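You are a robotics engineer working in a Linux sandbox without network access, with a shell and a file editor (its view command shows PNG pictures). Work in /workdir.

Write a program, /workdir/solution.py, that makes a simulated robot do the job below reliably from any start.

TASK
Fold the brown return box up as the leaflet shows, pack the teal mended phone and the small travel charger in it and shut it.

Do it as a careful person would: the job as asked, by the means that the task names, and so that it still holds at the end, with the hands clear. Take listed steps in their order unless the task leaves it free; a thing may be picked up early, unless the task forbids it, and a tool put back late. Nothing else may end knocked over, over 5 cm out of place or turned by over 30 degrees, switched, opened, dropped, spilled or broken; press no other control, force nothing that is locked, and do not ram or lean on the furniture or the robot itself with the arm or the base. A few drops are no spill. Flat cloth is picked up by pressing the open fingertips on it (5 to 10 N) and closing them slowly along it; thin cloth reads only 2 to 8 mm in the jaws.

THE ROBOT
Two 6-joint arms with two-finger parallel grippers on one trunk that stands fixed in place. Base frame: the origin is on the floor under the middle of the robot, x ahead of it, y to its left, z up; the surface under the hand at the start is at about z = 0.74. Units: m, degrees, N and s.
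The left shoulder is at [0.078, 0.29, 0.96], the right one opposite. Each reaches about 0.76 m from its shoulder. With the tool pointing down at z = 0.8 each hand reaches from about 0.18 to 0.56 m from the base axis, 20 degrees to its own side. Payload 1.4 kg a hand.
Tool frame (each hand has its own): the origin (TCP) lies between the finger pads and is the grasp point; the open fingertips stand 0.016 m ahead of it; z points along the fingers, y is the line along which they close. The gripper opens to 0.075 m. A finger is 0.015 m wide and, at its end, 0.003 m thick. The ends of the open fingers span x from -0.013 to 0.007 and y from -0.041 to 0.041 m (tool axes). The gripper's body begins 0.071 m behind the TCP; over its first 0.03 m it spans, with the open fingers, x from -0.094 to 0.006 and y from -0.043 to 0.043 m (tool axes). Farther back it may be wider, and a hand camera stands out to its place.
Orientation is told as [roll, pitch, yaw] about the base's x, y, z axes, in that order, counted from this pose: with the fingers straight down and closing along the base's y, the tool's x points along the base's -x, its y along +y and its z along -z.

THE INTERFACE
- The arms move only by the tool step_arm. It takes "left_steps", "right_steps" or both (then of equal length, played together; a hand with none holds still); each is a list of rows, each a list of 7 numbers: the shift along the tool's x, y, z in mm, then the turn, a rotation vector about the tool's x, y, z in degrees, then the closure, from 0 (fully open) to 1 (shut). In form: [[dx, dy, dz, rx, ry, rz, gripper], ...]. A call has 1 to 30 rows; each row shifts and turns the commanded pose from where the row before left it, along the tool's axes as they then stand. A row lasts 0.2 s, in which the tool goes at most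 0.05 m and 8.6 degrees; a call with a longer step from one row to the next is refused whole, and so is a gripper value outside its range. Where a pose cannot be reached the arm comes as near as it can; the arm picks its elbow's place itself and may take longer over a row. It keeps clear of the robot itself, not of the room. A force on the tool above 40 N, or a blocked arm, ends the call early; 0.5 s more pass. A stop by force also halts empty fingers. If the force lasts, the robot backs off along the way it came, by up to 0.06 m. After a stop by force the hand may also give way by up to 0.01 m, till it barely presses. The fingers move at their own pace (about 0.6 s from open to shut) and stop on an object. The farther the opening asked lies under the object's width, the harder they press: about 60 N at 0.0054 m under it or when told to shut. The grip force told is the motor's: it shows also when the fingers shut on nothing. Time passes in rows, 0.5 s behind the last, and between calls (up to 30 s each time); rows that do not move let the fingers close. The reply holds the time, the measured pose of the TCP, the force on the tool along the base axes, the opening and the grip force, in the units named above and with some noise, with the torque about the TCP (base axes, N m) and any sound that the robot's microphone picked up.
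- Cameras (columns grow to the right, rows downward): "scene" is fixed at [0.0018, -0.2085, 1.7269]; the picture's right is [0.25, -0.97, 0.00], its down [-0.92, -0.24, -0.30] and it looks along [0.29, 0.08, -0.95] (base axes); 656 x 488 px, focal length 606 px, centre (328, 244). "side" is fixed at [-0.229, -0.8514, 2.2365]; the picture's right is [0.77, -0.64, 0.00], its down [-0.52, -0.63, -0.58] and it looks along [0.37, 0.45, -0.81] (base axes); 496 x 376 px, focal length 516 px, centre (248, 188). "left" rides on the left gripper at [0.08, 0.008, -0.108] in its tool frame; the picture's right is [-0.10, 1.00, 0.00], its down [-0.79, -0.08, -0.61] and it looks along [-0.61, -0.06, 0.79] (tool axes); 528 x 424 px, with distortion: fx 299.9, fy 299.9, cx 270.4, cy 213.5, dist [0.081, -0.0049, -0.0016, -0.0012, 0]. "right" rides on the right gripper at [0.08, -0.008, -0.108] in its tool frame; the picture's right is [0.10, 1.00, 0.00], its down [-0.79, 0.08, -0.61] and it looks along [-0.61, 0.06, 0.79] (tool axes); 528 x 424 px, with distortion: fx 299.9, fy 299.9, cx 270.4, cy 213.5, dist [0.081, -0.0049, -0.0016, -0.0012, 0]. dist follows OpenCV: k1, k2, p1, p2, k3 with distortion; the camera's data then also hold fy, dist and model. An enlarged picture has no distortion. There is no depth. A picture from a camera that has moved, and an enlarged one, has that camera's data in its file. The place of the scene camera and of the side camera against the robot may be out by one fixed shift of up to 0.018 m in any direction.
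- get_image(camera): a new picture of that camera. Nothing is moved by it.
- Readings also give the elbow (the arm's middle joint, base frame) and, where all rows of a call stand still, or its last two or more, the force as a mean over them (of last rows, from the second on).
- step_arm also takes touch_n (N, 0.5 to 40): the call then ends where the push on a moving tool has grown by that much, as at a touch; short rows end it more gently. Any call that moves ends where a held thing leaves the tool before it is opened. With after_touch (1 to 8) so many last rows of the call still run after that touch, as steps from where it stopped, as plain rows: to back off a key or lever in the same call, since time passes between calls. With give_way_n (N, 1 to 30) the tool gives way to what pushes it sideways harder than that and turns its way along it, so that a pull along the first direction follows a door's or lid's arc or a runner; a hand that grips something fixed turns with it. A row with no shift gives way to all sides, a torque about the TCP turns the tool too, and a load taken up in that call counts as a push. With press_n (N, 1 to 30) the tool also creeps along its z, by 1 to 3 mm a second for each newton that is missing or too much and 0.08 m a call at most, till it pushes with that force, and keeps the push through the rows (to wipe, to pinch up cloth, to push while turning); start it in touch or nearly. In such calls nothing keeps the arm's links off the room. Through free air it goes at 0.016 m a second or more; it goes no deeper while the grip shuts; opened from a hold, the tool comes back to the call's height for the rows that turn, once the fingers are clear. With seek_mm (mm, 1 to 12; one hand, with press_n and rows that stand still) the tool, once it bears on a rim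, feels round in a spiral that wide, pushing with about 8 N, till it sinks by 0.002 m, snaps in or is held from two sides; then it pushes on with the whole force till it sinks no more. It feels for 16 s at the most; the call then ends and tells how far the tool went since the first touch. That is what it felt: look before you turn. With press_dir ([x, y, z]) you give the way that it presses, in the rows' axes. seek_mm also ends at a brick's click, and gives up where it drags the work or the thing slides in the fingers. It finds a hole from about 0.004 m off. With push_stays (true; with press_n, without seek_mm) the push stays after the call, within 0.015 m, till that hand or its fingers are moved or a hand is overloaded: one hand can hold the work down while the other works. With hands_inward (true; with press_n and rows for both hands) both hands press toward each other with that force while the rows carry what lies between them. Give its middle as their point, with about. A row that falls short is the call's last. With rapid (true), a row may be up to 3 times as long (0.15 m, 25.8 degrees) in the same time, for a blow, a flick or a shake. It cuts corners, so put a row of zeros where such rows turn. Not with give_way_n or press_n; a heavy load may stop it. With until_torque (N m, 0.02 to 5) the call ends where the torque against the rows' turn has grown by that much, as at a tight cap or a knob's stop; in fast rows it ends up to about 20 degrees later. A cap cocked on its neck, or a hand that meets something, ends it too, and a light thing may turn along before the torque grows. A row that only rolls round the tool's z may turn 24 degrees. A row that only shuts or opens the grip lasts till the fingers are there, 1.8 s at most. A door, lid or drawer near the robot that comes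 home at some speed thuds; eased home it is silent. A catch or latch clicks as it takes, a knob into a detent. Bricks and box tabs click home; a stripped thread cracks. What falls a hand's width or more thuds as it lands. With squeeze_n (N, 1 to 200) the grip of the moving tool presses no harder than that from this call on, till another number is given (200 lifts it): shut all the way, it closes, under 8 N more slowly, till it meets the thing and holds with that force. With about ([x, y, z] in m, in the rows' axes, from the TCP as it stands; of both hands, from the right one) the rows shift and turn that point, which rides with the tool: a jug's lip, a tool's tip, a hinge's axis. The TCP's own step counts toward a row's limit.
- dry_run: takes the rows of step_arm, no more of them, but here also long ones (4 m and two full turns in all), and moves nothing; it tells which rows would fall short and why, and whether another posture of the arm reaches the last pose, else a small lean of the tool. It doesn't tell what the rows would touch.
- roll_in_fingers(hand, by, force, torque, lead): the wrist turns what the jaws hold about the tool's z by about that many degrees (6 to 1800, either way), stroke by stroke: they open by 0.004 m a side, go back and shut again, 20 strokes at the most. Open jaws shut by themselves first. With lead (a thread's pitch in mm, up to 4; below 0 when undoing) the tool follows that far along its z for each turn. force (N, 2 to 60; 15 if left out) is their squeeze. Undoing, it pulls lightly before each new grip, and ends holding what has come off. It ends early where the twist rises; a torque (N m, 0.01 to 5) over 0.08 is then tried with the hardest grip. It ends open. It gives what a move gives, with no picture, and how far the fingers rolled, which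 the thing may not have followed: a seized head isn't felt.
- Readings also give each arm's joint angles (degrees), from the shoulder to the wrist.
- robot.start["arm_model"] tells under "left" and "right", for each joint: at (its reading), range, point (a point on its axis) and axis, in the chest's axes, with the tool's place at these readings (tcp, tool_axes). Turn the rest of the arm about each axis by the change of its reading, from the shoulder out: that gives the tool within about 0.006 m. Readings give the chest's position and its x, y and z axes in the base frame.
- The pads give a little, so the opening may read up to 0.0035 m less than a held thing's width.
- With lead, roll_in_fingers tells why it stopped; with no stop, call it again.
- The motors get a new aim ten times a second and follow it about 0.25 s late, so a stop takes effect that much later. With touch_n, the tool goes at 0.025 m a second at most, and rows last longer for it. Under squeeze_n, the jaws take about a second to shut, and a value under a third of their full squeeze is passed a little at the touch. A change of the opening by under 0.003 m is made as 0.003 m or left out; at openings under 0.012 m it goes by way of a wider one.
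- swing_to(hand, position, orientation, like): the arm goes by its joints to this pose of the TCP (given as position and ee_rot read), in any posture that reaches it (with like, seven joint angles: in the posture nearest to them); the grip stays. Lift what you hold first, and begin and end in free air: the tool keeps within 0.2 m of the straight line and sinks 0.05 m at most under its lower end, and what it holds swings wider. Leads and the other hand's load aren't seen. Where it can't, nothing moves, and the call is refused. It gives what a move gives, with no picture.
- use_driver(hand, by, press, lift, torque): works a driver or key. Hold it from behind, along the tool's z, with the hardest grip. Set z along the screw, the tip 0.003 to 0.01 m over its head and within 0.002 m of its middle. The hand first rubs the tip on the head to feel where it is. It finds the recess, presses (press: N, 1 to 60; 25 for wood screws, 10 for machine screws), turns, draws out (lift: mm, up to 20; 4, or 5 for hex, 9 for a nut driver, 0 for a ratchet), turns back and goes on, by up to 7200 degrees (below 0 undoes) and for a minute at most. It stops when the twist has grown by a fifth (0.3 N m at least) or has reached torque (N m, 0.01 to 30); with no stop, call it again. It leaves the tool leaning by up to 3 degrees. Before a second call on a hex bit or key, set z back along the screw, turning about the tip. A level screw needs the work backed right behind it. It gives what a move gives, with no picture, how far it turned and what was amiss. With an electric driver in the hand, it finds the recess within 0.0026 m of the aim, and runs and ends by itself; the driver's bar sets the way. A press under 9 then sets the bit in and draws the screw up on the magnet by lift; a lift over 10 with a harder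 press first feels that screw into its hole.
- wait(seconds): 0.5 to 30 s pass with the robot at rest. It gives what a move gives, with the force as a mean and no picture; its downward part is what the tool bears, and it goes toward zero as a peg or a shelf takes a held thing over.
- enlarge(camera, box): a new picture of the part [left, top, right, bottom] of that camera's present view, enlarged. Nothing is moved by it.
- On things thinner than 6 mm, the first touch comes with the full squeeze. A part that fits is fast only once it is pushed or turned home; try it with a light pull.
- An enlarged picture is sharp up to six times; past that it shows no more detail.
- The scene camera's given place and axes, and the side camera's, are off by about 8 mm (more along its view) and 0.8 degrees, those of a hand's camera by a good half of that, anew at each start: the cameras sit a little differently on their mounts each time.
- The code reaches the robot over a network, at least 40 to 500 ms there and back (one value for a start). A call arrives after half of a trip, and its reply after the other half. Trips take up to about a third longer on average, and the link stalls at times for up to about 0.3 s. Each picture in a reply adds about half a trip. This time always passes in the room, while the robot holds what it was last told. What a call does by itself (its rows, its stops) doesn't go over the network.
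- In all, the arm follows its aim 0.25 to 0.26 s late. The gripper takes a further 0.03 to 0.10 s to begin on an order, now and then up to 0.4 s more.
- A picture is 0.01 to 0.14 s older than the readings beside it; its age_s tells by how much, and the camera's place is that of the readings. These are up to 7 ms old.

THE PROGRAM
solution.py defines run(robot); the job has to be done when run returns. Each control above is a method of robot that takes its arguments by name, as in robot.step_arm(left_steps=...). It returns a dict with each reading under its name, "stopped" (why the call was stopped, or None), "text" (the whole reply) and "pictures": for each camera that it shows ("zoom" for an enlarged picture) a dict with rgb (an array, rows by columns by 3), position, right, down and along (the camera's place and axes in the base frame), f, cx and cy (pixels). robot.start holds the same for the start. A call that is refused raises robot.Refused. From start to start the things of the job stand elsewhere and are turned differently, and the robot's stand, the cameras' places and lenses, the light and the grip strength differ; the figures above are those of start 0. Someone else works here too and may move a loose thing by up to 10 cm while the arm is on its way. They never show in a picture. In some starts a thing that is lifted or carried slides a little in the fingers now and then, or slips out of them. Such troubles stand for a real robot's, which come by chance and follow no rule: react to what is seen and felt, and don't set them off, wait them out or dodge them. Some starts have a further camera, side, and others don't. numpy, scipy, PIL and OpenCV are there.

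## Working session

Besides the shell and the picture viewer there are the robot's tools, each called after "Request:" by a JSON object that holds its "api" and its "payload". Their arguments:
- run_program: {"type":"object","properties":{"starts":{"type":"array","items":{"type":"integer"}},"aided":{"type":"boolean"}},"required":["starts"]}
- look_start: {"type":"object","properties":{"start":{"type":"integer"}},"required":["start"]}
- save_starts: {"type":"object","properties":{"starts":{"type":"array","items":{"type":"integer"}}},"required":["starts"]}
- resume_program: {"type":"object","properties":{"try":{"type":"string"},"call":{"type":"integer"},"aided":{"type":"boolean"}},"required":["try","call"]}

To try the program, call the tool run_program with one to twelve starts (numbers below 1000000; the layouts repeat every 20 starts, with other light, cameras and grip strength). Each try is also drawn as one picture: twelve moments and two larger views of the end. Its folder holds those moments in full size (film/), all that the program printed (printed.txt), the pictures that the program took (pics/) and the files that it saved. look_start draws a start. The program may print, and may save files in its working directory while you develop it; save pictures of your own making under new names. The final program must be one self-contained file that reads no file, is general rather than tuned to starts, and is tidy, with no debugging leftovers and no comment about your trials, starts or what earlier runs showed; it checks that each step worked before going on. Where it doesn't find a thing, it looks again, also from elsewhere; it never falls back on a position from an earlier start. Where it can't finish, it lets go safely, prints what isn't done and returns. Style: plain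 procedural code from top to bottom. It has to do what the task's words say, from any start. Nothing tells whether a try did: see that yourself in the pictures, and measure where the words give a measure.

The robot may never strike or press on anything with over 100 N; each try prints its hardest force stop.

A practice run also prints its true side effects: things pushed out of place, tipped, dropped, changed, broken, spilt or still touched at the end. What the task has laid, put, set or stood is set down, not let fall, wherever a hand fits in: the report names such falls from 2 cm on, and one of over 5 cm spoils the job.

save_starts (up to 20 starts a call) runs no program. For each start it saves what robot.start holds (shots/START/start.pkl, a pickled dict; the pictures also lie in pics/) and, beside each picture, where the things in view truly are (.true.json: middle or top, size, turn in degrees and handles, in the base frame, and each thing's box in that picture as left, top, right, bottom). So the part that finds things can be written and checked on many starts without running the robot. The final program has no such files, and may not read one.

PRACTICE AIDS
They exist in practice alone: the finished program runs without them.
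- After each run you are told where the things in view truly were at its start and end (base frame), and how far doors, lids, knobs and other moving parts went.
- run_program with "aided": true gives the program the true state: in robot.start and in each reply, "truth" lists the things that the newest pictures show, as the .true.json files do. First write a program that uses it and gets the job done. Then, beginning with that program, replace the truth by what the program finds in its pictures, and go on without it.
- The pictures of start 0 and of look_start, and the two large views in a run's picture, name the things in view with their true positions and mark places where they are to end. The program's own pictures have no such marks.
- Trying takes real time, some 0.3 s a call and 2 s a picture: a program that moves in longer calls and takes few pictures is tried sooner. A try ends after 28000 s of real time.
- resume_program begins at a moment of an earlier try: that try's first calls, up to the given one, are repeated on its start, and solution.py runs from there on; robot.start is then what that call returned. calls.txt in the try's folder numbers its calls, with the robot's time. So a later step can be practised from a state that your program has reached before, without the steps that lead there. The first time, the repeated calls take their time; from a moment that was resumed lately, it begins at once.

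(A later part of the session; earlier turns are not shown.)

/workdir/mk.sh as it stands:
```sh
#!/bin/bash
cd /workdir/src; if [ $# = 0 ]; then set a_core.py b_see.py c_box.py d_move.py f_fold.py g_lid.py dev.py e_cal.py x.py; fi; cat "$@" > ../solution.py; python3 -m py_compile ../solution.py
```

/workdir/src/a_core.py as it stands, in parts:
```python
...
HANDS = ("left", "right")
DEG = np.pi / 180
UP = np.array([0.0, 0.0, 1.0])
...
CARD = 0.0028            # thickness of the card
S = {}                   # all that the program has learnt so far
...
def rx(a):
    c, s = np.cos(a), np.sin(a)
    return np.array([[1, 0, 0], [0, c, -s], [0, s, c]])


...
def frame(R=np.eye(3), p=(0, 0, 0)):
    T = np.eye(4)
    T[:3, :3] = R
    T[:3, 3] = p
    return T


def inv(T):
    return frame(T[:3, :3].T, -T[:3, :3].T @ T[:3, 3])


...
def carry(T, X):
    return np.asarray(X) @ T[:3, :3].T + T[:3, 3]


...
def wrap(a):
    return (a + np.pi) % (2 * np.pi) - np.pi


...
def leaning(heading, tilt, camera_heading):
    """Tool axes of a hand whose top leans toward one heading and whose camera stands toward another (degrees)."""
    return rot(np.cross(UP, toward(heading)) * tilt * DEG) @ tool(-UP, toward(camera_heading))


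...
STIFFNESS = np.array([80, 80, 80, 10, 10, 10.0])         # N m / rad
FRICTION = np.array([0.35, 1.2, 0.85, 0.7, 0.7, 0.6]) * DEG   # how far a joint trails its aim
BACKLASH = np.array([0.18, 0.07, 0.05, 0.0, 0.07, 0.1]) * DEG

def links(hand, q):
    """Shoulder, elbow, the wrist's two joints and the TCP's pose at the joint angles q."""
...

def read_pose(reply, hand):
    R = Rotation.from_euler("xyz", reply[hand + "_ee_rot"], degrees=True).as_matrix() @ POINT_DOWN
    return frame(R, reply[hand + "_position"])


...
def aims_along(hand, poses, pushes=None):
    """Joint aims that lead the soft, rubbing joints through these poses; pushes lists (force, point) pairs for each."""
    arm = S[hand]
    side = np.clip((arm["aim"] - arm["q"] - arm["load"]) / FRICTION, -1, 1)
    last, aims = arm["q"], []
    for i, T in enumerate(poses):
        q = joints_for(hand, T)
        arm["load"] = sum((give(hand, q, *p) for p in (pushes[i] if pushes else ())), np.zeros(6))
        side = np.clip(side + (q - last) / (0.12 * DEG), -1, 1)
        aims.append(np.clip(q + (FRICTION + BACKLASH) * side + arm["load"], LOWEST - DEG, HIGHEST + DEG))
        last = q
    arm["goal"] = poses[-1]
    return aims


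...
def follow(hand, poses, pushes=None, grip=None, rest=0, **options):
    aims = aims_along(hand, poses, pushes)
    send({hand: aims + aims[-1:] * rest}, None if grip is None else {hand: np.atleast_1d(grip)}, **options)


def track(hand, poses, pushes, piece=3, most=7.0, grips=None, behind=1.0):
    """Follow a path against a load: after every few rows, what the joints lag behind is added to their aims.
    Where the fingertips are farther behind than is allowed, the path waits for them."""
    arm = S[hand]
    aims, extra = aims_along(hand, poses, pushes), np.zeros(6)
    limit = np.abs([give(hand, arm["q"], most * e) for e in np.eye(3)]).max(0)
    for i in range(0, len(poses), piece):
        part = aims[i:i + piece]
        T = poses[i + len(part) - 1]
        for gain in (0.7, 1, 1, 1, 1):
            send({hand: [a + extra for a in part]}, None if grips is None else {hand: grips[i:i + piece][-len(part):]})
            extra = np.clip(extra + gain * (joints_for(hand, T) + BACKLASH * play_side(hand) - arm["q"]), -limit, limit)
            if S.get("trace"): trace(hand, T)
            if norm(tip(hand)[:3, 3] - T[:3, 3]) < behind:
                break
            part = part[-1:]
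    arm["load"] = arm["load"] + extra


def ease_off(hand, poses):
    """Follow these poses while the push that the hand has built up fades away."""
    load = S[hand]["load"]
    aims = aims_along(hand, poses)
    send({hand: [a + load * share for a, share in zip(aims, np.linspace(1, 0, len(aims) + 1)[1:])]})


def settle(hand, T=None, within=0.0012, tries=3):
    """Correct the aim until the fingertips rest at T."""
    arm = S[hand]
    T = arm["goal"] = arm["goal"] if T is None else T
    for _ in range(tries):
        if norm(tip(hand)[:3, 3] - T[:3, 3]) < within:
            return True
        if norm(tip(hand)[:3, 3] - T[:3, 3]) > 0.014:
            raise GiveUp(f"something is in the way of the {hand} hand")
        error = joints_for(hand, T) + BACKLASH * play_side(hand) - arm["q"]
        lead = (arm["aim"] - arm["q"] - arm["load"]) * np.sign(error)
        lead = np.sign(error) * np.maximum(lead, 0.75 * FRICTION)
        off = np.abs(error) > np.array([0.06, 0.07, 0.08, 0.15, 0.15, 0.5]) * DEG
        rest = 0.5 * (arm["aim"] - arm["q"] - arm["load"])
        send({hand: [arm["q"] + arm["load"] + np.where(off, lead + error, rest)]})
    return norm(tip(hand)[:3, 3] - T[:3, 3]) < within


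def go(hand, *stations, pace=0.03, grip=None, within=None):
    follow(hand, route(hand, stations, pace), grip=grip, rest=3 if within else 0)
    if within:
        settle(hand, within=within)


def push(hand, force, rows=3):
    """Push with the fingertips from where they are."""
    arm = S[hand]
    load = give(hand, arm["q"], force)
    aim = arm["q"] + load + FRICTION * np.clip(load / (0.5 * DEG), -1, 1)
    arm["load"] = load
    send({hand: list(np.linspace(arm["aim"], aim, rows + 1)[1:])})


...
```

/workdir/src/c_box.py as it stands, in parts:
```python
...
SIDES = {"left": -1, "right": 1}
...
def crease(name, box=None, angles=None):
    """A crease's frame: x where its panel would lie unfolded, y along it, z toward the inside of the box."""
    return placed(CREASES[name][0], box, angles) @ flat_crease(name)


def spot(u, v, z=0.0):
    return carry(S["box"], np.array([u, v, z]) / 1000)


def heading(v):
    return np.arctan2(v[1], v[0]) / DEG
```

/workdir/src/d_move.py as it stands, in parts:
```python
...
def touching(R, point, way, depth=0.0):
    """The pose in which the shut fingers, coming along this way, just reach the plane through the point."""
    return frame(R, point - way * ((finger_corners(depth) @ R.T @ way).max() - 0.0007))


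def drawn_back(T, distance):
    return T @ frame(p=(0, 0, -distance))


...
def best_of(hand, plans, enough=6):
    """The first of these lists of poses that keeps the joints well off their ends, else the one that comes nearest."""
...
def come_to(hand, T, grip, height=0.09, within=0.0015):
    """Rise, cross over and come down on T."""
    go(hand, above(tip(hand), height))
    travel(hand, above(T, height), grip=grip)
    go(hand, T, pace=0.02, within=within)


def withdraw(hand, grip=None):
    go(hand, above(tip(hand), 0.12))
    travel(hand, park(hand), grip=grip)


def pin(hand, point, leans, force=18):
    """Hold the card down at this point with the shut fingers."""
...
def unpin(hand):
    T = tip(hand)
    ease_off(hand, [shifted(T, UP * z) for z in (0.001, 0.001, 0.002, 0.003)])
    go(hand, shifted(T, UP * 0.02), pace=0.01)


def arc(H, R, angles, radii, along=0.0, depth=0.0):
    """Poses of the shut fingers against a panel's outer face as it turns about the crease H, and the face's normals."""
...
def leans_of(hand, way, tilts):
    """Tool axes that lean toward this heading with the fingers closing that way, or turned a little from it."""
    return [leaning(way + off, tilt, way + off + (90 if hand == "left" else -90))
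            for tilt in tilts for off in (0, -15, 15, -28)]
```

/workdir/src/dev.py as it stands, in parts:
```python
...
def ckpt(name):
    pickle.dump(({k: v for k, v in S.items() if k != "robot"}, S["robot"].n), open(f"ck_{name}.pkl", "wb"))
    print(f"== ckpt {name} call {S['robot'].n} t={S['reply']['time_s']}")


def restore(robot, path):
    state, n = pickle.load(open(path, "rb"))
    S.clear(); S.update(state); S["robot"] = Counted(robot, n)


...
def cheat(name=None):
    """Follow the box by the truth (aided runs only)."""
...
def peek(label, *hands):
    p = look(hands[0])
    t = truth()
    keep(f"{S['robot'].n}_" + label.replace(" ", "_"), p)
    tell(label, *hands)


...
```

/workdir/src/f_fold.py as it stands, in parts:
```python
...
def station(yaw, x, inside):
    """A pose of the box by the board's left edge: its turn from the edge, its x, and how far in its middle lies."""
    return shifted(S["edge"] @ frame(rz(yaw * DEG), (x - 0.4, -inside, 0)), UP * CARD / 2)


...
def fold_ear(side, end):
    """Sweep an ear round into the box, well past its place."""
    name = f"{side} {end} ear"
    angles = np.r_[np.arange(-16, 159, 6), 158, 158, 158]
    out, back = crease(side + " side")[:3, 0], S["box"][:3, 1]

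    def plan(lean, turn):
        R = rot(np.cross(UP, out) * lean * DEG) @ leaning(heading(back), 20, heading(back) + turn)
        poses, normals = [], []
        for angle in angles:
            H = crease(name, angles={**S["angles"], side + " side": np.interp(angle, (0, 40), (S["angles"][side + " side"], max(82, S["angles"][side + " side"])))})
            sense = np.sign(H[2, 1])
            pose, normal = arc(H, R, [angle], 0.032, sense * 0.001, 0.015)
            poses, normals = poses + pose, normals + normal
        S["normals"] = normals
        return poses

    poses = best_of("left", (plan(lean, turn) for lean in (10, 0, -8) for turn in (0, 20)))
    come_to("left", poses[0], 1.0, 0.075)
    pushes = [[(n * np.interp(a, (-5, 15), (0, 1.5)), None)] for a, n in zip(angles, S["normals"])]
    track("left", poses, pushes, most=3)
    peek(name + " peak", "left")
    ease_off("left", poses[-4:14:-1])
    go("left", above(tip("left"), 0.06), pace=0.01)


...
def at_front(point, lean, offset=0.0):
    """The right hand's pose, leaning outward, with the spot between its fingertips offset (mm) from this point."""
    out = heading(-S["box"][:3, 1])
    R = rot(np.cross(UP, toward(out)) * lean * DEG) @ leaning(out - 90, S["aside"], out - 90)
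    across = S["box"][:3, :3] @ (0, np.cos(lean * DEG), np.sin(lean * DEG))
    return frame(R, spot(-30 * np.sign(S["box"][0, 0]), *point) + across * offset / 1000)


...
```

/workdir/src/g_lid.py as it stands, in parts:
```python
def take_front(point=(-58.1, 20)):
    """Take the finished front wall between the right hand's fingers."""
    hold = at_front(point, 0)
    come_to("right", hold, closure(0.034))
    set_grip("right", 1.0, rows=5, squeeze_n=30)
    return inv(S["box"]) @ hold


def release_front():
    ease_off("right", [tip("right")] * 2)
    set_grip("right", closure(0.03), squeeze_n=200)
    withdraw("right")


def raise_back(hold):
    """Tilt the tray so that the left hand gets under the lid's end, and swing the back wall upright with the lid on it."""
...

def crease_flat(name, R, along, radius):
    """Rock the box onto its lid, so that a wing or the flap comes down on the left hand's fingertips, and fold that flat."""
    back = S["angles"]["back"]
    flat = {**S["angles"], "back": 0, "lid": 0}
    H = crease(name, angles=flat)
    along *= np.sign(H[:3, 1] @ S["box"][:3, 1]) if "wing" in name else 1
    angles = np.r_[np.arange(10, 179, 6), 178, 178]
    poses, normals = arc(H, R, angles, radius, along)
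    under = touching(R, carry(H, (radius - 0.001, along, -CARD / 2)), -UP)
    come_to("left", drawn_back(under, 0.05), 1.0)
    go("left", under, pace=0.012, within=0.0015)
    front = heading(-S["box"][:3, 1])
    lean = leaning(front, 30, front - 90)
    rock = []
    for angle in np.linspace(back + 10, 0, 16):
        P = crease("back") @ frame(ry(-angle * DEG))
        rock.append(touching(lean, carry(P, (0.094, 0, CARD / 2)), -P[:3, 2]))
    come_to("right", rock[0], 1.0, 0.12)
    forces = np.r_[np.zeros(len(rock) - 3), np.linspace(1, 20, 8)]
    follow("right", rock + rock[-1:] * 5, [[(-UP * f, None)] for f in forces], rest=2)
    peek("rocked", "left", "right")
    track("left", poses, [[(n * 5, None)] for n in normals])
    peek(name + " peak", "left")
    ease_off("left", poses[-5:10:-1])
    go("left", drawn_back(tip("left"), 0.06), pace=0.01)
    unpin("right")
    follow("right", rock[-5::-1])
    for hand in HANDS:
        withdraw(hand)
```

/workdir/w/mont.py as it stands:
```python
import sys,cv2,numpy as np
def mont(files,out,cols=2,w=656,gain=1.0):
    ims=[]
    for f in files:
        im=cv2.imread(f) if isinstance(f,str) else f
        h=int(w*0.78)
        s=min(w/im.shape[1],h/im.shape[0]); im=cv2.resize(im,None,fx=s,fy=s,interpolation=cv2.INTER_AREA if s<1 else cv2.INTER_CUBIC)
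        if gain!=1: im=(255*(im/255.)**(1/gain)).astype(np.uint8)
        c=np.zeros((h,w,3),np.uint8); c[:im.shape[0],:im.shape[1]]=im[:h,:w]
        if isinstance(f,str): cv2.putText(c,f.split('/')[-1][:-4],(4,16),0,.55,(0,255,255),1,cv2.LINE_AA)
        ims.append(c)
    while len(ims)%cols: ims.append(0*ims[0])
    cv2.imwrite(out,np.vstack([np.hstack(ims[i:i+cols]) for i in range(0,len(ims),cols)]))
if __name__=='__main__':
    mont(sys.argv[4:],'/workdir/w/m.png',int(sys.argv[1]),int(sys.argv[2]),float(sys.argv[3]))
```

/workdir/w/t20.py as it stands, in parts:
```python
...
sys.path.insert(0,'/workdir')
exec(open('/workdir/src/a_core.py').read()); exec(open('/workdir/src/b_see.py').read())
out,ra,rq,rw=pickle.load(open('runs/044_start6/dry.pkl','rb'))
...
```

```bash
cd /workdir; python3 - <<'EOF'
s=open('src/a_core.py').read()
s=s.replace('''FRICTION = np.array([0.35, 1.2, 0.85, 0.7, 0.7, 0.6]) * DEG   # how far a joint trails its aim
''','''FRICTION = np.array([0.31, 0.3, 0.5, 0.51, 0.58, 0.6]) * DEG             # how far a joint trails its aim,
FRICTION_BY_LOAD = np.array([0, 0.083, 0.043, 0.32, 0.75, 0]) * DEG      # and how much farther for each N m of weight
WEIGHTS = np.array([14.7, 9.8, 4.9, 8.8])                # N, at the elbow, the wrist's two joints and the hand
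''')
s=s.replace('''def read_pose(''','''def friction(hand, q):
    def energy(q):
        _, elbow, pitch, wrist, T = links(hand, q)
        return WEIGHTS @ (elbow[2], pitch[2], wrist[2], carry(T, (-0.04, 0, -0.1))[2])

    return FRICTION + FRICTION_BY_LOAD * np.abs(np.array([energy(q + e * 1e-4) for e in np.eye(6)]) - energy(q)) / 1e-4


def read_pose(''')
s=s.replace('''    side = np.clip((arm["aim"] - arm["q"] - arm["load"]) / FRICTION, -1, 1)''','''    side = np.clip((arm["aim"] - arm["q"] - arm["load"]) / friction(hand, arm["q"]), -1, 1)''')
s=s.replace('''q + (FRICTION + BACKLASH) * side''','''q + (friction(hand, q) + BACKLASH) * side''')
s=s.replace('''for e in np.eye(3)]).max(0)
''','''for e in np.eye(3)]).max(0) + 0.5 * DEG
''')
s=s.replace('''0.75 * FRICTION)''','''0.75 * friction(hand, arm["q"]))''')
s=s.replace('''load + FRICTION * np.clip''','''load + friction(hand, arm["q"]) * np.clip''')
open('src/a_core.py','w').write(s)
EOF
cat > src/x.py <<'EOF'


def run(robot):
    restore(robot, "/workdir/runs/054_start6/ck_locked.pkl")
    S["aside"] = 15
    S["trace"] = "left"; S["watch"] = ["back ear"]
    pin("right", spot(10, 0, 1.4), leans_of("right", -90, (40,)), 15)
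    fold_ear("left", "back")
    peek("ear", "left")
    S["trace"] = None
    unpin("right")
    withdraw("left")
    hold = take_front()
    S["box"] = station(0, 0.36, 0.175)
    go("right", S["box"] @ hold, pace=0.01, within=0.002)
    S["hold"] = hold
    ckpt("ear")
    raise_back(hold)
    release_front()
    withdraw("left")
    cheat("back")
    ckpt("back")
    crease_flat("right wing", leaning(75, 55, 165), 0.025, 0.021)
    cheat("rwing")
    ckpt("rwing")
EOF
./mk.sh
```

```text
(no output)
```

Request:
{"api": "resume_program", "payload": {"try": "054_start6", "call": 399, "aided": true}}

```text
start 6: the program crashed; ended at 642 s after 78 calls; force stops 0; side effects: none; picture: runs/057_start6/film.png
truly, at the start (base frame, m): brown return box middle [0.405, 0.143, 0.747], turned -92.0 degrees; teal mended phone middle [0.484, -0.181, 0.754], turned -107.0 degrees; brown return box inside top [0.407, 0.143, 0.749], turned -92.0 degrees; small travel charger middle [0.29, -0.237, 0.757], turned 96.0 degrees; brown return box left front ear middle [0.327, 0.247, 0.747], turned to -0.0 degrees (shut 90.0, open 0.0); brown return box left side middle [0.409, 0.244, 0.747], turned to -0.0 degrees (shut 90.0, open 0.0); brown return box inner wall middle [0.278, 0.148, 0.747], turned to 0.0 degrees (shut 90.0, open 0.0); brown return box left back ear middle [0.489, 0.241, 0.747], turned to 0.0 degrees (shut 90.0, open 0.0); brown return box wall top middle [0.301, 0.147, 0.747], turned to 0.0 degrees (shut 90.0, open 0.0); brown return box front wall middle [0.324, 0.146, 0.747], turned to -0.0 degrees (shut 90.0, open 0.0)
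truly, at the end (base frame, m): brown return box middle [0.361, 0.036, 0.747], turned 2.0 degrees; teal mended phone middle [0.484, -0.181, 0.754], turned -107.0 degrees; brown return box inside top [0.361, 0.038, 0.749], turned 2.0 degrees; small travel charger middle [0.29, -0.237, 0.757], turned 96.0 degrees; brown return box right lid wing middle [0.448, 0.171, 0.802], turned to 0.1 degrees (shut 90.0, open 0.0); brown return box lid middle [0.357, 0.167, 0.8], turned to 49.9 degrees (shut 90.0, open 0.0); brown return box lid flap middle [0.356, 0.206, 0.86], turned to 1.4 degrees (shut 90.0, open 0.0); brown return box right back ear middle [0.419, 0.1, 0.767], turned to 79.0 degrees (shut 90.0, open 0.0); brown return box back wall middle [0.359, 0.117, 0.75], turned to 6.8 degrees (shut 90.0, open 0.0); brown return box right side middle [0.443, 0.038, 0.767], turned to 89.1 degrees (shut 90.0, open 0.0); brown return box left lid wing middle [0.266, 0.166, 0.802], turned to 1.3 degrees (shut 90.0, open 0.0); brown return box left back ear middle [0.3, 0.093, 0.767], turned to 88.3 degrees (shut 90.0, open 0.0); brown return box inner wall middle [0.363, -0.019, 0.767], turned to 88.9 degrees (shut 90.0, open 0.0); brown return box left side middle [0.279, 0.034, 0.767], turned to 89.2 degrees (shut 90.0, open 0.0); brown return box wall top middle [0.363, -0.023, 0.787], turned to 90.1 degrees (shut 90.0, open 0.0); brown return box front wall middle [0.363, -0.026, 0.767], turned to 89.2 degrees (shut 90.0, open 0.0)
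truly, parts that move: brown return box left front ear turns from 90 (shut) to 0 (open) degrees: -0 at the start, -0 to 90 on the way, 89.5 at the end; brown return box left side turns from 90 (shut) to 0 (open) degrees: -0 at the start, -0 to 89.2 on the way, 89.2 at the end; brown return box inner wall turns from 90 (shut) to 0 (open) degrees: 0 at the start, 0 to 91 on the way, 88.9 at the end; brown return box left back ear turns from 90 (shut) to 0 (open) degrees: 0 at the start, 0 to 159.3 on the way, 88.3 at the end; brown return box wall top turns from 90 (shut) to 0 (open) degrees: 0 at the start, 0 to 91.8 on the way, 90.1 at the end; brown return box front wall turns from 90 (shut) to 0 (open) degrees: -0 at the start, -0 to 90.6 on the way, 89.2 at the end; brown return box lid flap turns from 90 (shut) to 0 (open) degrees: -0 at the start, -0 to 1.4 on the way, 1.4 at the end; brown return box left lid wing turns from 90 (shut) to 0 (open) degrees: 1.3 at the start, 1.3 to 1.3 on the way, 1.3 at the end
  55.8  17.9] [-6.4  3.6 -4.1] F [-1.4  1.   1. ] Lback ear 114, Rback ear 79
w0 [-57.8  44.7  17.6] [-4.5  4.4 -4.3] F [2.1 0.3 0.1] Lback ear 136, Rback ear 79
w0 [-66.2  36.2  16.5] [-2.8  5.2 -5.3] F [ 2.9 -0.4 -1. ] Lback ear 158, Rback ear 79
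w0 [-66.6  35.6  16.8] [-3.2  4.6 -5. ] F [ 2.7  1.  -0.9] Lback ear 159, Rback ear 79
left back ear peak ltip [-66.6  35.6  16.8] w 0.0 F [ 2.7  1.1 -0.9] box [0.347, 0.14, 0.747] 2.0 tilt 0 | Lback ear 159, Lside 89, inner 88, front 90, top 91, Rside 89, Rback ear 79, Lwing 1 
ear ltip [-58.7  78.4  52.9] w 0.0 F [ 0.6  0.1 -1.4] box [0.347, 0.14, 0.747] 2.0 tilt 0 | inner 88, Lback ear 88, front 90, top 91, Rside 89, Rback ear 79, Lfront ear 90, Lside 89, Lwing 1 
== ckpt ear call 450 t=595.5
tilted rtip [-31.6 -59.8  20.7] w 9.0 F [-1.4 -0.1  0.4] box [0.359, 0.037, 0.755] 3.0 tilt 6 | Lfront ear 90, top 92, front 89, inner 89, Lside 89, Lback ear 88, Rside 89, Rback ear 79, Lwing 1 
under ltip [ -3.4 234.5  -4.9] w 0.0 F [ 0.9  1.2 -1.4] box [0.36, 0.039, 0.748] 3.0 tilt 0 | Lfront ear 90, top 92, front 89, inner 89, Lside 89, lid 2, Rfront ear 90, Lback ear 88, Lwing 1, Rside 89 
back up ltip [ -3.   31.2 125.9] w 0.0 F [-0.1  1.   1. ] rtip [-30.7 -59.4  19.5] w 9.0 F [-1.  -0.7  4.4] box [0.361, 0.036, 0.748] 2.0 tilt 1 | flap 1, Lfront ear 90, top 92, front 90, inner 89, Lside 89, lid 101, Lwing 1, Lback ear 88, Rside 89, Rback ear 79 
back box [0.361, 0.036, 0.747] 2.0 tilt 0 | flap 1, Lwing 1, lid 50, Lback ear 88, back 7 
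== ckpt back call 474 t=635.0
Traceback (most recent call last):
  File "solution.py", line 1393, in run
    crease_flat("right wing", leaning(75, 55, 165), 0.025, 0.021)
    ~~~~~~~~~~~^^^^^^^^^^^^^^^^^^^^^^^^^^^^^^^^^^^^^^^^^^^^^^^^^^
  File "solution.py", line 1200, in crease_flat
    come_to("left", drawn_back(under, 0.05), 1.0)
    ~~~~~~~^^^^^^^^^^^^^^^^^^^^^^^^^^^^^^^^^^^^^^
  File "solution.py", line 805, in come_to
    go(hand, T, pace=0.02, within=within)
    ~~^^^^^^^^^^^^^^^^^^^^^^^^^^^^^^^^^^^
  File "solution.py", line 337, in go
    settle(hand, within=within)
    ~~~~~~^^^^^^^^^^^^^^^^^^^^^
  File "solution.py", line 324, in settle
    raise GiveUp(f"something is in the way of the {hand} hand")
<run_path>.GiveUp: something is in the way of the left hand
```

```bash
cd /workdir; python3 - <<'EOF'
s=open('src/f_fold.py').read()
s=s.replace("np.r_[np.arange(-16, 159, 6), 158, 158, 158]","np.r_[np.arange(min(S['angles'][name], 40) - 16, 167, 6), 167, 167, 167]")
s=s.replace('ease_off("left", poses[-4:14:-1])','ease_off("left", poses[-4:-22:-1])')
open('src/f_fold.py','w').write(s)
s=open('src/g_lid.py').read()
a=s.index("def crease_flat"); b=s.index("    front = heading(-S")
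s=s[:a]+'''def crease_flat(name, along, radius):
    """Rock the box onto its lid, so that a wing or the flap comes down on the left hand's fingertips, and fold that flat."""
    back = S["angles"]["back"]
    H = crease(name, angles={**S["angles"], "back": 0, "lid": 0})
    along *= np.sign(H[:3, 1] @ S["box"][:3, 1]) if "wing" in name else 1
    angles = np.r_[np.arange(10, 179, 6), 178, 178]
    rear = heading(S["box"][:3, 1])
    outward = np.round(wrap((heading(H[:3, 0]) - rear) * DEG) / (90 * DEG))

    def plan(R):
        under = touching(R, carry(H, (radius - 0.001, along, -CARD / 2)), -UP)
        return [drawn_back(under, 0.04), under] + arc(H, R, angles, radius, along)[0]

    start, under, *poses = best_of("left", (plan(leaning(rear + outward * off, 55, rear + outward * off + camera))
                                            for off in (25, 15, 8, 0) for camera in (90, 65)))
    normals = arc(H, np.eye(3), angles, radius)[1]
    come_to("left", start, 1.0, within=0.004)
    go("left", under, pace=0.012, within=0.0015)
'''+s[b:]
open('src/g_lid.py','w').write(s)
EOF
cat > src/x.py <<'EOF'


def run(robot):
    restore(robot, "/workdir/runs/054_start6/ck_locked.pkl")
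    S["aside"] = 15
    S["trace"] = None
    pin("right", spot(0, 0, 1.4), leans_of("right", -90, (40,)), 15)
    for side in SIDES:
        fold_ear(side, "back")
        peek("ear", "left")
    unpin("right")
    withdraw("left")
    hold = take_front()
    S["box"] = station(0, 0.345, 0.175)
    go("right", S["box"] @ hold, pace=0.01, within=0.002)
    S["hold"] = hold
    ckpt("ear")
    raise_back(hold)
    release_front()
    withdraw("left")
    cheat("back")
    ckpt("back")
    crease_flat("right wing", 0.025, 0.021)
    cheat("rwing")
    ckpt("rwing")
EOF
./mk.sh
```

```text
(no output)
```

Request:
{"api": "resume_program", "payload": {"try": "054_start6", "call": 399, "aided": true}}

```text
start 6: the program ran to its end; ended at 721 s after 124 calls; force stops 0; side effects: none; picture: runs/058_start6/film.png
truly, at the start (base frame, m): brown return box middle [0.405, 0.143, 0.747], turned -92.0 degrees; teal mended phone middle [0.484, -0.181, 0.754], turned -107.0 degrees; brown return box inside top [0.407, 0.143, 0.749], turned -92.0 degrees; small travel charger middle [0.29, -0.237, 0.757], turned 96.0 degrees; brown return box left front ear middle [0.327, 0.247, 0.747], turned to -0.0 degrees (shut 90.0, open 0.0); brown return box left side middle [0.409, 0.244, 0.747], turned to -0.0 degrees (shut 90.0, open 0.0); brown return box inner wall middle [0.278, 0.148, 0.747], turned to 0.0 degrees (shut 90.0, open 0.0); brown return box left back ear middle [0.489, 0.241, 0.747], turned to 0.0 degrees (shut 90.0, open 0.0); brown return box wall top middle [0.301, 0.147, 0.747], turned to 0.0 degrees (shut 90.0, open 0.0); brown return box front wall middle [0.324, 0.146, 0.747], turned to -0.0 degrees (shut 90.0, open 0.0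)
truly, at the end (base frame, m): brown return box middle [0.345, 0.051, 0.785], turned 1.0 degrees; teal mended phone middle [0.484, -0.181, 0.754], turned -107.0 degrees; brown return box inside top [0.345, 0.053, 0.785], turned 1.0 degrees; small travel charger middle [0.29, -0.237, 0.757], turned 96.0 degrees; brown return box lid flap middle [0.34, 0.267, 0.758], turned to 1.4 degrees (shut 90.0, open 0.0); brown return box left lid wing middle [0.25, 0.196, 0.753], turned to 1.3 degrees (shut 90.0, open 0.0); brown return box lid middle [0.342, 0.195, 0.752], turned to 4.7 degrees (shut 90.0, open 0.0); brown return box right lid wing middle [0.43, 0.199, 0.761], turned to 38.8 degrees (shut 90.0, open 0.0); brown return box left back ear middle [0.284, 0.108, 0.765], turned to 89.0 degrees (shut 90.0, open 0.0); brown return box back wall middle [0.343, 0.12, 0.747], turned to 37.5 degrees (shut 90.0, open 0.0); brown return box left side middle [0.263, 0.061, 0.801], turned to 89.3 degrees (shut 90.0, open 0.0); brown return box right back ear middle [0.403, 0.111, 0.765], turned to 88.2 degrees (shut 90.0, open 0.0)
truly, parts that move: brown return box left front ear turns from 90 (shut) to 0 (open) degrees: -0 at the start, -0 to 89.7 on the way, 89.5 at the end; brown return box left side turns from 90 (shut) to 0 (open) degrees: -0 at the start, -0 to 89.3 on the way, 89.3 at the end; brown return box inner wall turns from 90 (shut) to 0 (open) degrees: 0 at the start, 0 to 91 on the way, 87.9 at the end; brown return box left back ear turns from 90 (shut) to 0 (open) degrees: 0 at the start, 0 to 166.4 on the way, 89 at the end; brown return box wall top turns from 90 (shut) to 0 (open) degrees: 0 at the start, 0 to 92.9 on the way, 91.1 at the end; brown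 return box front wall turns from 90 (shut) to 0 (open) degrees: -0 at the start, -0 to 90.6 on the way, 89.2 at the end; brown return box lid flap turns from 90 (shut) to 0 (open) degrees: -0 at the start, -0 to 1.4 on the way, 1.4 at the end; brown return box left lid wing turns from 90 (shut) to 0 (open) degrees: 1.3 at the start, 1.3 to 1.3 on the way, 1.3 at the end
left back ear peak ltip [-67.4  33.   16.8] w 0.0 F [ 2.3 -0.3  0.6] box [0.347, 0.14, 0.747] 2.0 tilt 0 | Lback ear 166, Lside 89, inner 88, front 91, top 91, Rside 89, Rback ear 79, Lwing 1 
ear ltip [-64.9  84.1  52.1] w 0.0 F [-0.4  0.2 -1. ] box [0.347, 0.14, 0.747] 2.0 tilt 0 | inner 88, front 91, top 91, Lback ear 90, Rfront ear 90, Rside 89, Lside 89, Rback ear 79, Lwing 1 
right back ear peak ltip [63.2 32.3 21.7] w 0.0 F [-3.6  1.2  1.1] box [0.347, 0.14, 0.747] 2.0 tilt 0 | Rback ear 160, Rside 89, inner 87, front 90, top 92, Lside 89, Lback ear 90, Lwing 1 
ear ltip [56.  85.3 49.4] w 0.0 F [-0.8  0.  -0.2] box [0.347, 0.14, 0.747] 2.0 tilt 0 | inner 86, front 89, Rback ear 89, top 93, Rside 89, Lfront ear 90, Lside 89, Lback ear 90 
== ckpt ear call 459 t=619.1
tilted rtip [-28.9 -58.1  22.1] w 9.0 F [-0.6  0.1  6.3] box [0.345, 0.038, 0.754] 2.0 tilt 6 | Lfront ear 90, top 93, front 89, inner 88, Lside 89, Lback ear 90, Rside 89, Rback ear 89, Lwing 1 
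under ltip [ -6.4 232.5  -5.5] w 0.0 F [ 0.3  0.7 -0.9] box [0.345, 0.039, 0.747] 2.0 tilt 0 | Lfront ear 90, top 93, front 89, inner 88, Lside 89, lid 2, Rfront ear 90, Lwing 1, Lback ear 90, Rside 89 
back up ltip [ -1.   31.3 125.4] w 0.0 F [0.2 2.  1. ] rtip [-29.  -57.1  22.1] w 9.0 F [-0.3 -2.5  6.9] box [0.346, 0.037, 0.748] 1.0 tilt 0 | Lfront ear 90, top 93, flap 1, front 90, inner 88, lid 19, Lside 89, Lwing 1, back 91, Lback ear 90, Rside 89 
back box [0.346, 0.037, 0.747] 2.0 tilt 0 | flap 1, Lwing 1, lid 7, Lback ear 90, back 42 
== ckpt back call 485 t=659.9
rocked ltip [100.9 185.2  -6.2] w 0.0 F [-0.1 -0.8 -0.3] rtip [ -1.3 146.8  -4.3] w 0.0 F [-0.9 -4.  23.9] box [0.345, 0.054, 0.792] 1.0 tilt 43 | lid 5, Rwing 27, back 38, flap 1, Lback ear 89, Rback ear 88, Lwing 1, Lside 89, Rside 89, top 91, inner 88, front 89 
right wing peak ltip [ 64.8 188.3   2.7] w 0.0 F [1.2 0.6 2.3] box [0.345, 0.055, 0.792] 1.0 tilt 43 | lid 5, Rwing 42, back 38, flap 1, Lback ear 89, Rback ear 88, Lwing 1, Lside 89, Rside 89, top 91, inner 88, front 89 
rwing box [0.345, 0.051, 0.785] 1.0 tilt 37 | flap 1, Lwing 1, lid 5, Rwing 39, Lback ear 89, back 38, Lside 89, Rback ear 88 
== ckpt rwing call 523 t=721.0
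```

```bash
cd /workdir; ls runs/058_start6/*.png; python3 w/mont.py 2 700 0.8 runs/058_start6/p_*rocked.png runs/058_start6/p_*wing_peak.png runs/058_start6/p_rwing.png runs/058_start6/p_back.png
```

```text
runs/058_start6/film.png
runs/058_start6/p_422_left_back_ear_peak.png
runs/058_start6/p_425_ear.png
runs/058_start6/p_441_right_back_ear_peak.png
runs/058_start6/p_444_ear.png
runs/058_start6/p_464_tilted.png
runs/058_start6/p_473_under.png
runs/058_start6/p_476_back_up.png
runs/058_start6/p_501_rocked.png
runs/058_start6/p_513_right_wing_peak.png
runs/058_start6/p_back.png
runs/058_start6/p_rwing.png
```

View /workdir/w/m.png

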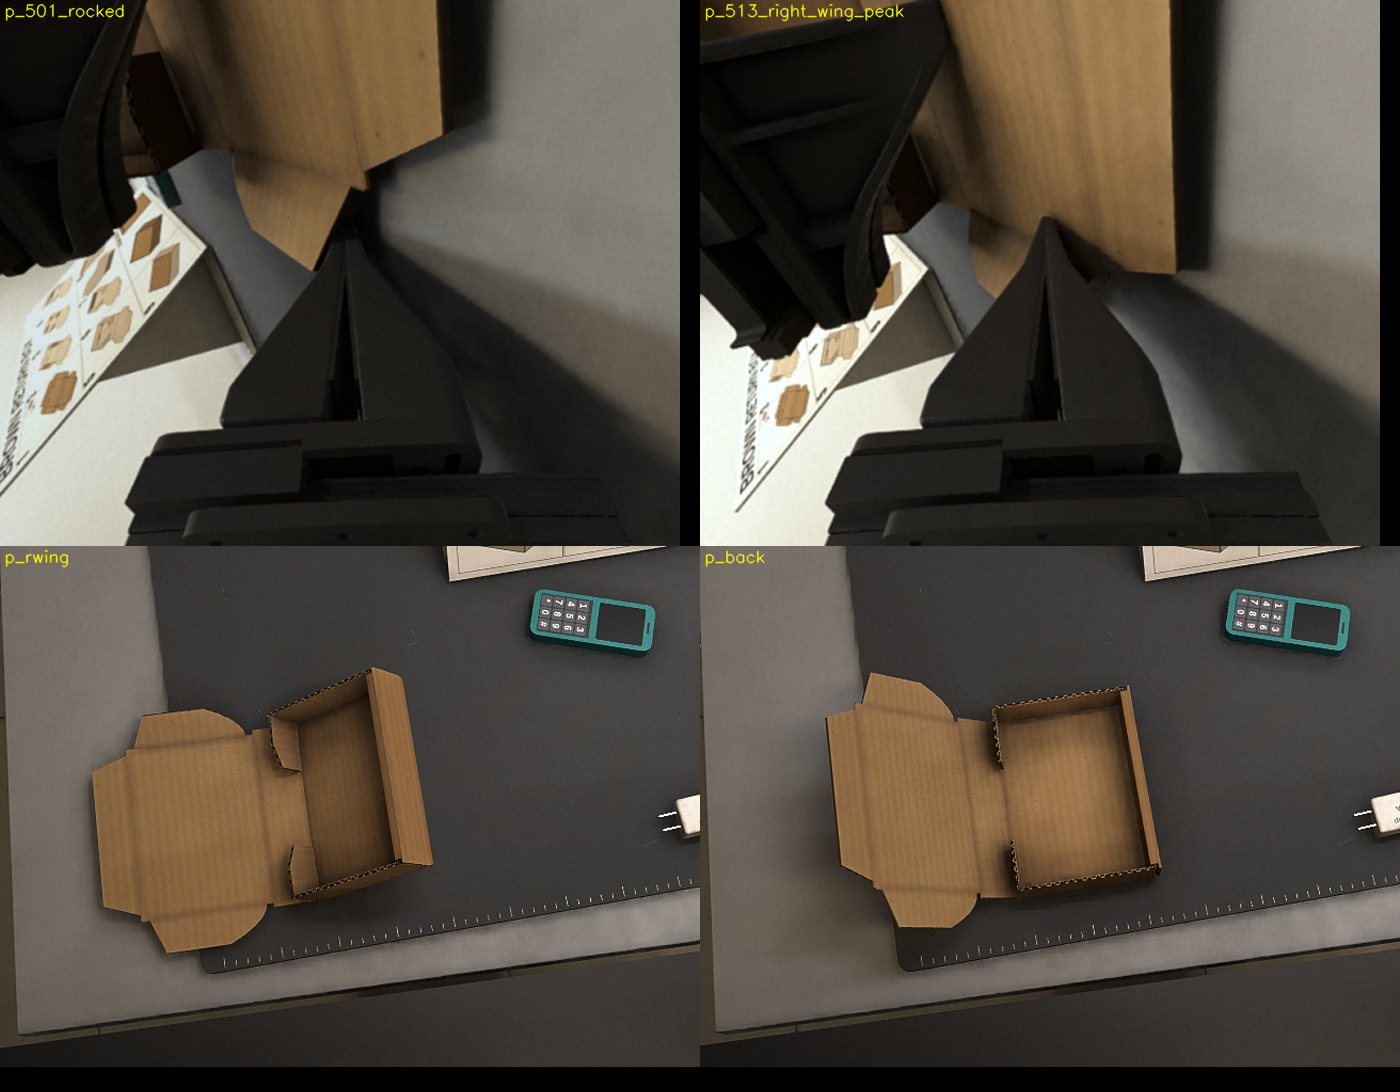

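```bash
cd /workdir; python3 - <<'EOF'
s=open('src/g_lid.py').read()
s=s.replace('''    unpin("right")
    follow("right", rock[-5::-1])
    for hand in HANDS:
        withdraw(hand)
''','''    unpin("right")
    follow("right", rock[-5::-1])
''')
s+='''

def rock_back():
    """Ease the tray down onto the board again, with the right hand astride its front wall."""
    hinge = S["box"] @ frame(p=(0, 0.0616, 0))
    poses = [hinge @ frame(rx(-tilt * DEG)) @ inv(hinge) @ at_front((-58.1, 24), 0) for tilt in np.linspace(S["angles"]["back"], 0, 12)]
'''
open('src/g_lid.py','w').write(s)
EOF
cat > src/x.py <<'EOF'


def run(robot):
    restore(robot, "/workdir/runs/058_start6/ck_back.pkl")
    S["trace"] = "left"; S["watch"] = ["wing", "flap"]
    crease_flat("right wing", 0.010, 0.021)
    ckpt("rwing")
    S["trace"] = None
    crease_flat("flap", 0.0, 0.023)
    ckpt("flap")
    S["trace"] = "left"; S["watch"] = ["left lid wing"]
    crease_flat("left wing", 0.010, 0.021)
    for hand in HANDS: withdraw(hand)
    cheat("lwing")
    ckpt("lwing")
EOF
./mk.sh
```

```text
(no output)
```

Request:
{"api": "resume_program", "payload": {"try": "058_start6", "call": 485, "aided": true}}

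```text
start 6: the program crashed; ended at 766 s after 82 calls; force stops 0; side effects: none; picture: runs/059_start6/film.png
truly, at the start (base frame, m): brown return box middle [0.405, 0.143, 0.747], turned -92.0 degrees; teal mended phone middle [0.484, -0.181, 0.754], turned -107.0 degrees; brown return box inside top [0.407, 0.143, 0.749], turned -92.0 degrees; small travel charger middle [0.29, -0.237, 0.757], turned 96.0 degrees; brown return box left front ear middle [0.327, 0.247, 0.747], turned to -0.0 degrees (shut 90.0, open 0.0); brown return box left side middle [0.409, 0.244, 0.747], turned to -0.0 degrees (shut 90.0, open 0.0); brown return box inner wall middle [0.278, 0.148, 0.747], turned to 0.0 degrees (shut 90.0, open 0.0); brown return box left back ear middle [0.489, 0.241, 0.747], turned to 0.0 degrees (shut 90.0, open 0.0); brown return box wall top middle [0.301, 0.147, 0.747], turned to 0.0 degrees (shut 90.0, open 0.0); brown return box front wall middle [0.324, 0.146, 0.747], turned to -0.0 degrees (shut 90.0, open 0.0)
truly, at the end (base frame, m): brown return box middle [0.343, 0.036, 0.747], turned -1.0 degrees; teal mended phone middle [0.484, -0.181, 0.754], turned -107.0 degrees; brown return box inside top [0.343, 0.038, 0.749], turned -1.0 degrees; small travel charger middle [0.29, -0.237, 0.757], turned 96.0 degrees; brown return box lid middle [0.344, 0.171, 0.809], turned to 4.5 degrees (shut 90.0, open 0.0); brown return box lid flap middle [0.345, 0.203, 0.856], turned to 94.3 degrees (shut 90.0, open 0.0); brown return box back wall middle [0.344, 0.113, 0.759], turned to 37.0 degrees (shut 90.0, open 0.0); brown return box left lid wing middle [0.253, 0.174, 0.81], turned to 1.2 degrees (shut 90.0, open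 0.0); brown return box right lid wing middle [0.433, 0.167, 0.816], turned to 34.1 degrees (shut 90.0, open 0.0); brown return box left back ear middle [0.284, 0.095, 0.767], turned to 89.0 degrees (shut 90.0, open 0.0); brown return box right back ear middle [0.403, 0.094, 0.767], turned to 88.1 degrees (shut 90.0, open 0.0); brown return box left side middle [0.261, 0.037, 0.767], turned to 89.3 degrees (shut 90.0, open 0.0); brown return box right side middle [0.425, 0.035, 0.767], turned to 89.3 degrees (shut 90.0, open 0.0); brown return box wall top middle [0.342, -0.022, 0.786], turned to 91.1 degrees (shut 90.0, open 0.0); brown return box inner wall middle [0.342, -0.019, 0.767], turned to 87.9 degrees (shut 90.0, open 0.0); brown return box front wall middle [0.342, -0.026, 0.767], turned to 89.2 degrees (shut 90.0, open 0.0)
truly, parts that move: brown return box left front ear turns from 90 (shut) to 0 (open) degrees: -0 at the start, -0 to -0 on the way, -0 at the end; brown return box left side turns from 90 (shut) to 0 (open) degrees: -0 at the start, -0 to 89.3 on the way, 89.3 at the end; brown return box inner wall turns from 90 (shut) to 0 (open) degrees: 0 at the start, 0 to 91 on the way, 87.9 at the end; brown return box left back ear turns from 90 (shut) to 0 (open) degrees: 0 at the start, 0 to 166.4 on the way, 89 at the end; brown return box wall top turns from 90 (shut) to 0 (open) degrees: 0 at the start, 0 to 92.9 on the way, 91.1 at the end; brown return box front wall turns from 90 (shut) to 0 (open) degrees: -0 at the start, -0 to 90.6 on the way, 89.2 at the end; brown return box lid flap turns from 90 (shut) to 0 (open) degrees: -0 at the start, -0 to 172 on the way, 94.3 at the end; brown return box left lid wing turns from 90 (shut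) to 0 (open) degrees: 1.3 at the start, 1.2 to 1.3 on the way, 1.2 at the end
wing 46
w0 [ 71.5 172.7  14.8] [-3.9  2.7 -7.2] F [ 2.6  0.8 -1.5] Rwing 46
w0 [ 70.6 173.   11.4] [ 2.3  3.  -8.7] F [ 2.4  0.2 -1.6] Rwing 46
w0 [ 69.5 174.9   8.3] [ 7.4  4.9 -7.4] F [ 2.6  0.1 -1.5] Rwing 46
w0 [ 65.2 174.7   2.3] [ 7.7  4.7 -6.6] F [0.9 0.6 3. ] Rwing 43
w0 [ 65.1 173.9   2.3] [ 9.   3.9 -1.2] F [-1.7  0.3  2.1] Rwing 42
w0 [ 63.4 171.7   2.6] [ 7.2  1.7 -0.9] F [-0.7 -0.3  2.5] Rwing 41
right wing peak ltip [ 63.4 171.7   2.6] w 0.0 F [-0.7 -0.3  2.5] box [0.343, 0.052, 0.791] -1.0 tilt 42 | lid 4, Rwing 41, back 37, flap 1, Lback ear 89, Lwing 1, Rback ear 88, Lside 89, Rside 89, top 91, inner 88, front 89 
== ckpt rwing call 531 t=715.6
rocked ltip [  0.4 238.5  -2.6] w 0.0 F [ 0.8  1.3 -3.6] rtip [  0.4 146.9  -4.3] w 0.0 F [-1.9 -4.6 24.5] box [0.343, 0.052, 0.791] -1.0 tilt 42 | lid 4, flap 12, back 37, Lback ear 89, Lwing 1, Rwing 34, Rback ear 88, Lside 89, Rside 89, top 91, inner 88, front 89 
flap peak ltip [ -1.2 190.8   2.9] w 0.0 F [-2.2  2.1  7.8] box [0.343, 0.053, 0.791] -1.0 tilt 42 | flap 172, lid 5, back 37, Lback ear 89, Lwing 1, Rwing 34, Rback ear 88, Lside 89, Rside 89, top 91, inner 88, front 89 
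== ckpt flap call 565 t=762.8
Traceback (most recent call last):
  File "solution.py", line 1393, in run
    crease_flat("left wing", 0.010, 0.021)
    ~~~~~~~~~~~^^^^^^^^^^^^^^^^^^^^^^^^^^^
  File "solution.py", line 1207, in crease_flat
    come_to("left", start, 1.0, within=0.004)
    ~~~~~~~^^^^^^^^^^^^^^^^^^^^^^^^^^^^^^^^^^
  File "solution.py", line 804, in come_to
    travel(hand, above(T, height), grip=grip)
    ~~~~~~^^^^^^^^^^^^^^^^^^^^^^^^^^^^^^^^^^^
  File "solution.py", line 794, in travel
    follow(hand, poses, grip=grip)
    ~~~~~~^^^^^^^^^^^^^^^^^^^^^^^^
  File "solution.py", line 287, in follow
    send({hand: aims + aims[-1:] * rest}, None if grip is None else {hand: np.atleast_1d(grip)}, **options)
    ~~~~^^^^^^^^^^^^^^^^^^^^^^^^^^^^^^^^^^^^^^^^^^^^^^^^^^^^^^^^^^^^^^^^^^^^^^^^^^^^^^^^^^^^^^^^^^^^^^^^^^^
  File "solution.py", line 253, in send
    raise GiveUp(str({k: v for k, v in reply.items() if "out of reach" in k}))
<run_path>.GiveUp: {'left hand out of reach, approached as far as the arm can': "row 7 (row 7: the arm would meet the robot's body; short by 0.005 m and 1.0 degrees)"}
```

```bash
cd /workdir; head -16 runs/059_start6/printed.txt; python3 w/mont.py 3 500 0.8 $(ls runs/059_start6/p_5[01]*.png | head -9)
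```

```text
rocked ltip [104.1 177.7  -6.8] w 0.0 F [-1.3  0.4 -0.9] rtip [  1.3 146.1  -4.5] w 0.0 F [-1.3 -4.8 25.1] box [0.343, 0.051, 0.791] -1.0 tilt 42 | lid 4, Rwing 33, back 37, flap 1, Lback ear 89, Lwing 1, Rback ear 88, Lside 89, Rside 89, top 91, inner 88, front 89 
w0 [104.2 177.   -5.4] [ 6.   7.  -8.8] F [ 6.8  3.8 -5. ] Rwing 33
w0 [102.2 176.8  -2.7] [  5.2   6.8 -11.6] F [ 9.4  4.7 -5.5] Rwing 42
w0 [ 88.5 175.3   6.5] [-5.5  5.3 -7.6] F [ 7.4  4.1 -5.5] Rwing 84
w0 [ 66.2 154.7  35.6] [-22.7 -15.3  16.9] F [ 3.1  1.6 -1.1] Rwing 46
w0 [ 65.  163.6  20.4] [-17.2  -6.4  -1. ] F [ 2.4  0.3 -1.4] Rwing 46
w0 [ 71.5 172.7  14.8] [-3.9  2.7 -7.2] F [ 2.6  0.8 -1.5] Rwing 46
w0 [ 70.6 173.   11.4] [ 2.3  3.  -8.7] F [ 2.4  0.2 -1.6] Rwing 46
w0 [ 69.5 174.9   8.3] [ 7.4  4.9 -7.4] F [ 2.6  0.1 -1.5] Rwing 46
w0 [ 65.2 174.7   2.3] [ 7.7  4.7 -6.6] F [0.9 0.6 3. ] Rwing 43
w0 [ 65.1 173.9   2.3] [ 9.   3.9 -1.2] F [-1.7  0.3  2.1] Rwing 42
w0 [ 63.4 171.7   2.6] [ 7.2  1.7 -0.9] F [-0.7 -0.3  2.5] Rwing 41
right wing peak ltip [ 63.4 171.7   2.6] w 0.0 F [-0.7 -0.3  2.5] box [0.343, 0.052, 0.791] -1.0 tilt 42 | lid 4, Rwing 41, back 37, flap 1, Lback ear 89, Lwing 1, Rback ear 88, Lside 89, Rside 89, top 91, inner 88, front 89 
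== ckpt rwing call 531 t=715.6
rocked ltip [  0.4 238.5  -2.6] w 0.0 F [ 0.8  1.3 -3.6] rtip [  0.4 146.9  -4.3] w 0.0 F [-1.9 -4.6 24.5] box [0.343, 0.052, 0.791] -1.0 tilt 42 | lid 4, flap 12, back 37, Lback ear 89, Lwing 1, Rwing 34, Rback ear 88, Lside 89, Rside 89, top 91, inner 88, front 89 
flap peak ltip [ -1.2 190.8   2.9] w 0.0 F [-2.2  2.1  7.8] box [0.343, 0.053, 0.791] -1.0 tilt 42 | flap 172, lid 5, back 37, Lback ear 89, Lwing 1, Rwing 34, Rback ear 88, Lside 89, Rside 89, top 91, inner 88, front 89 
```

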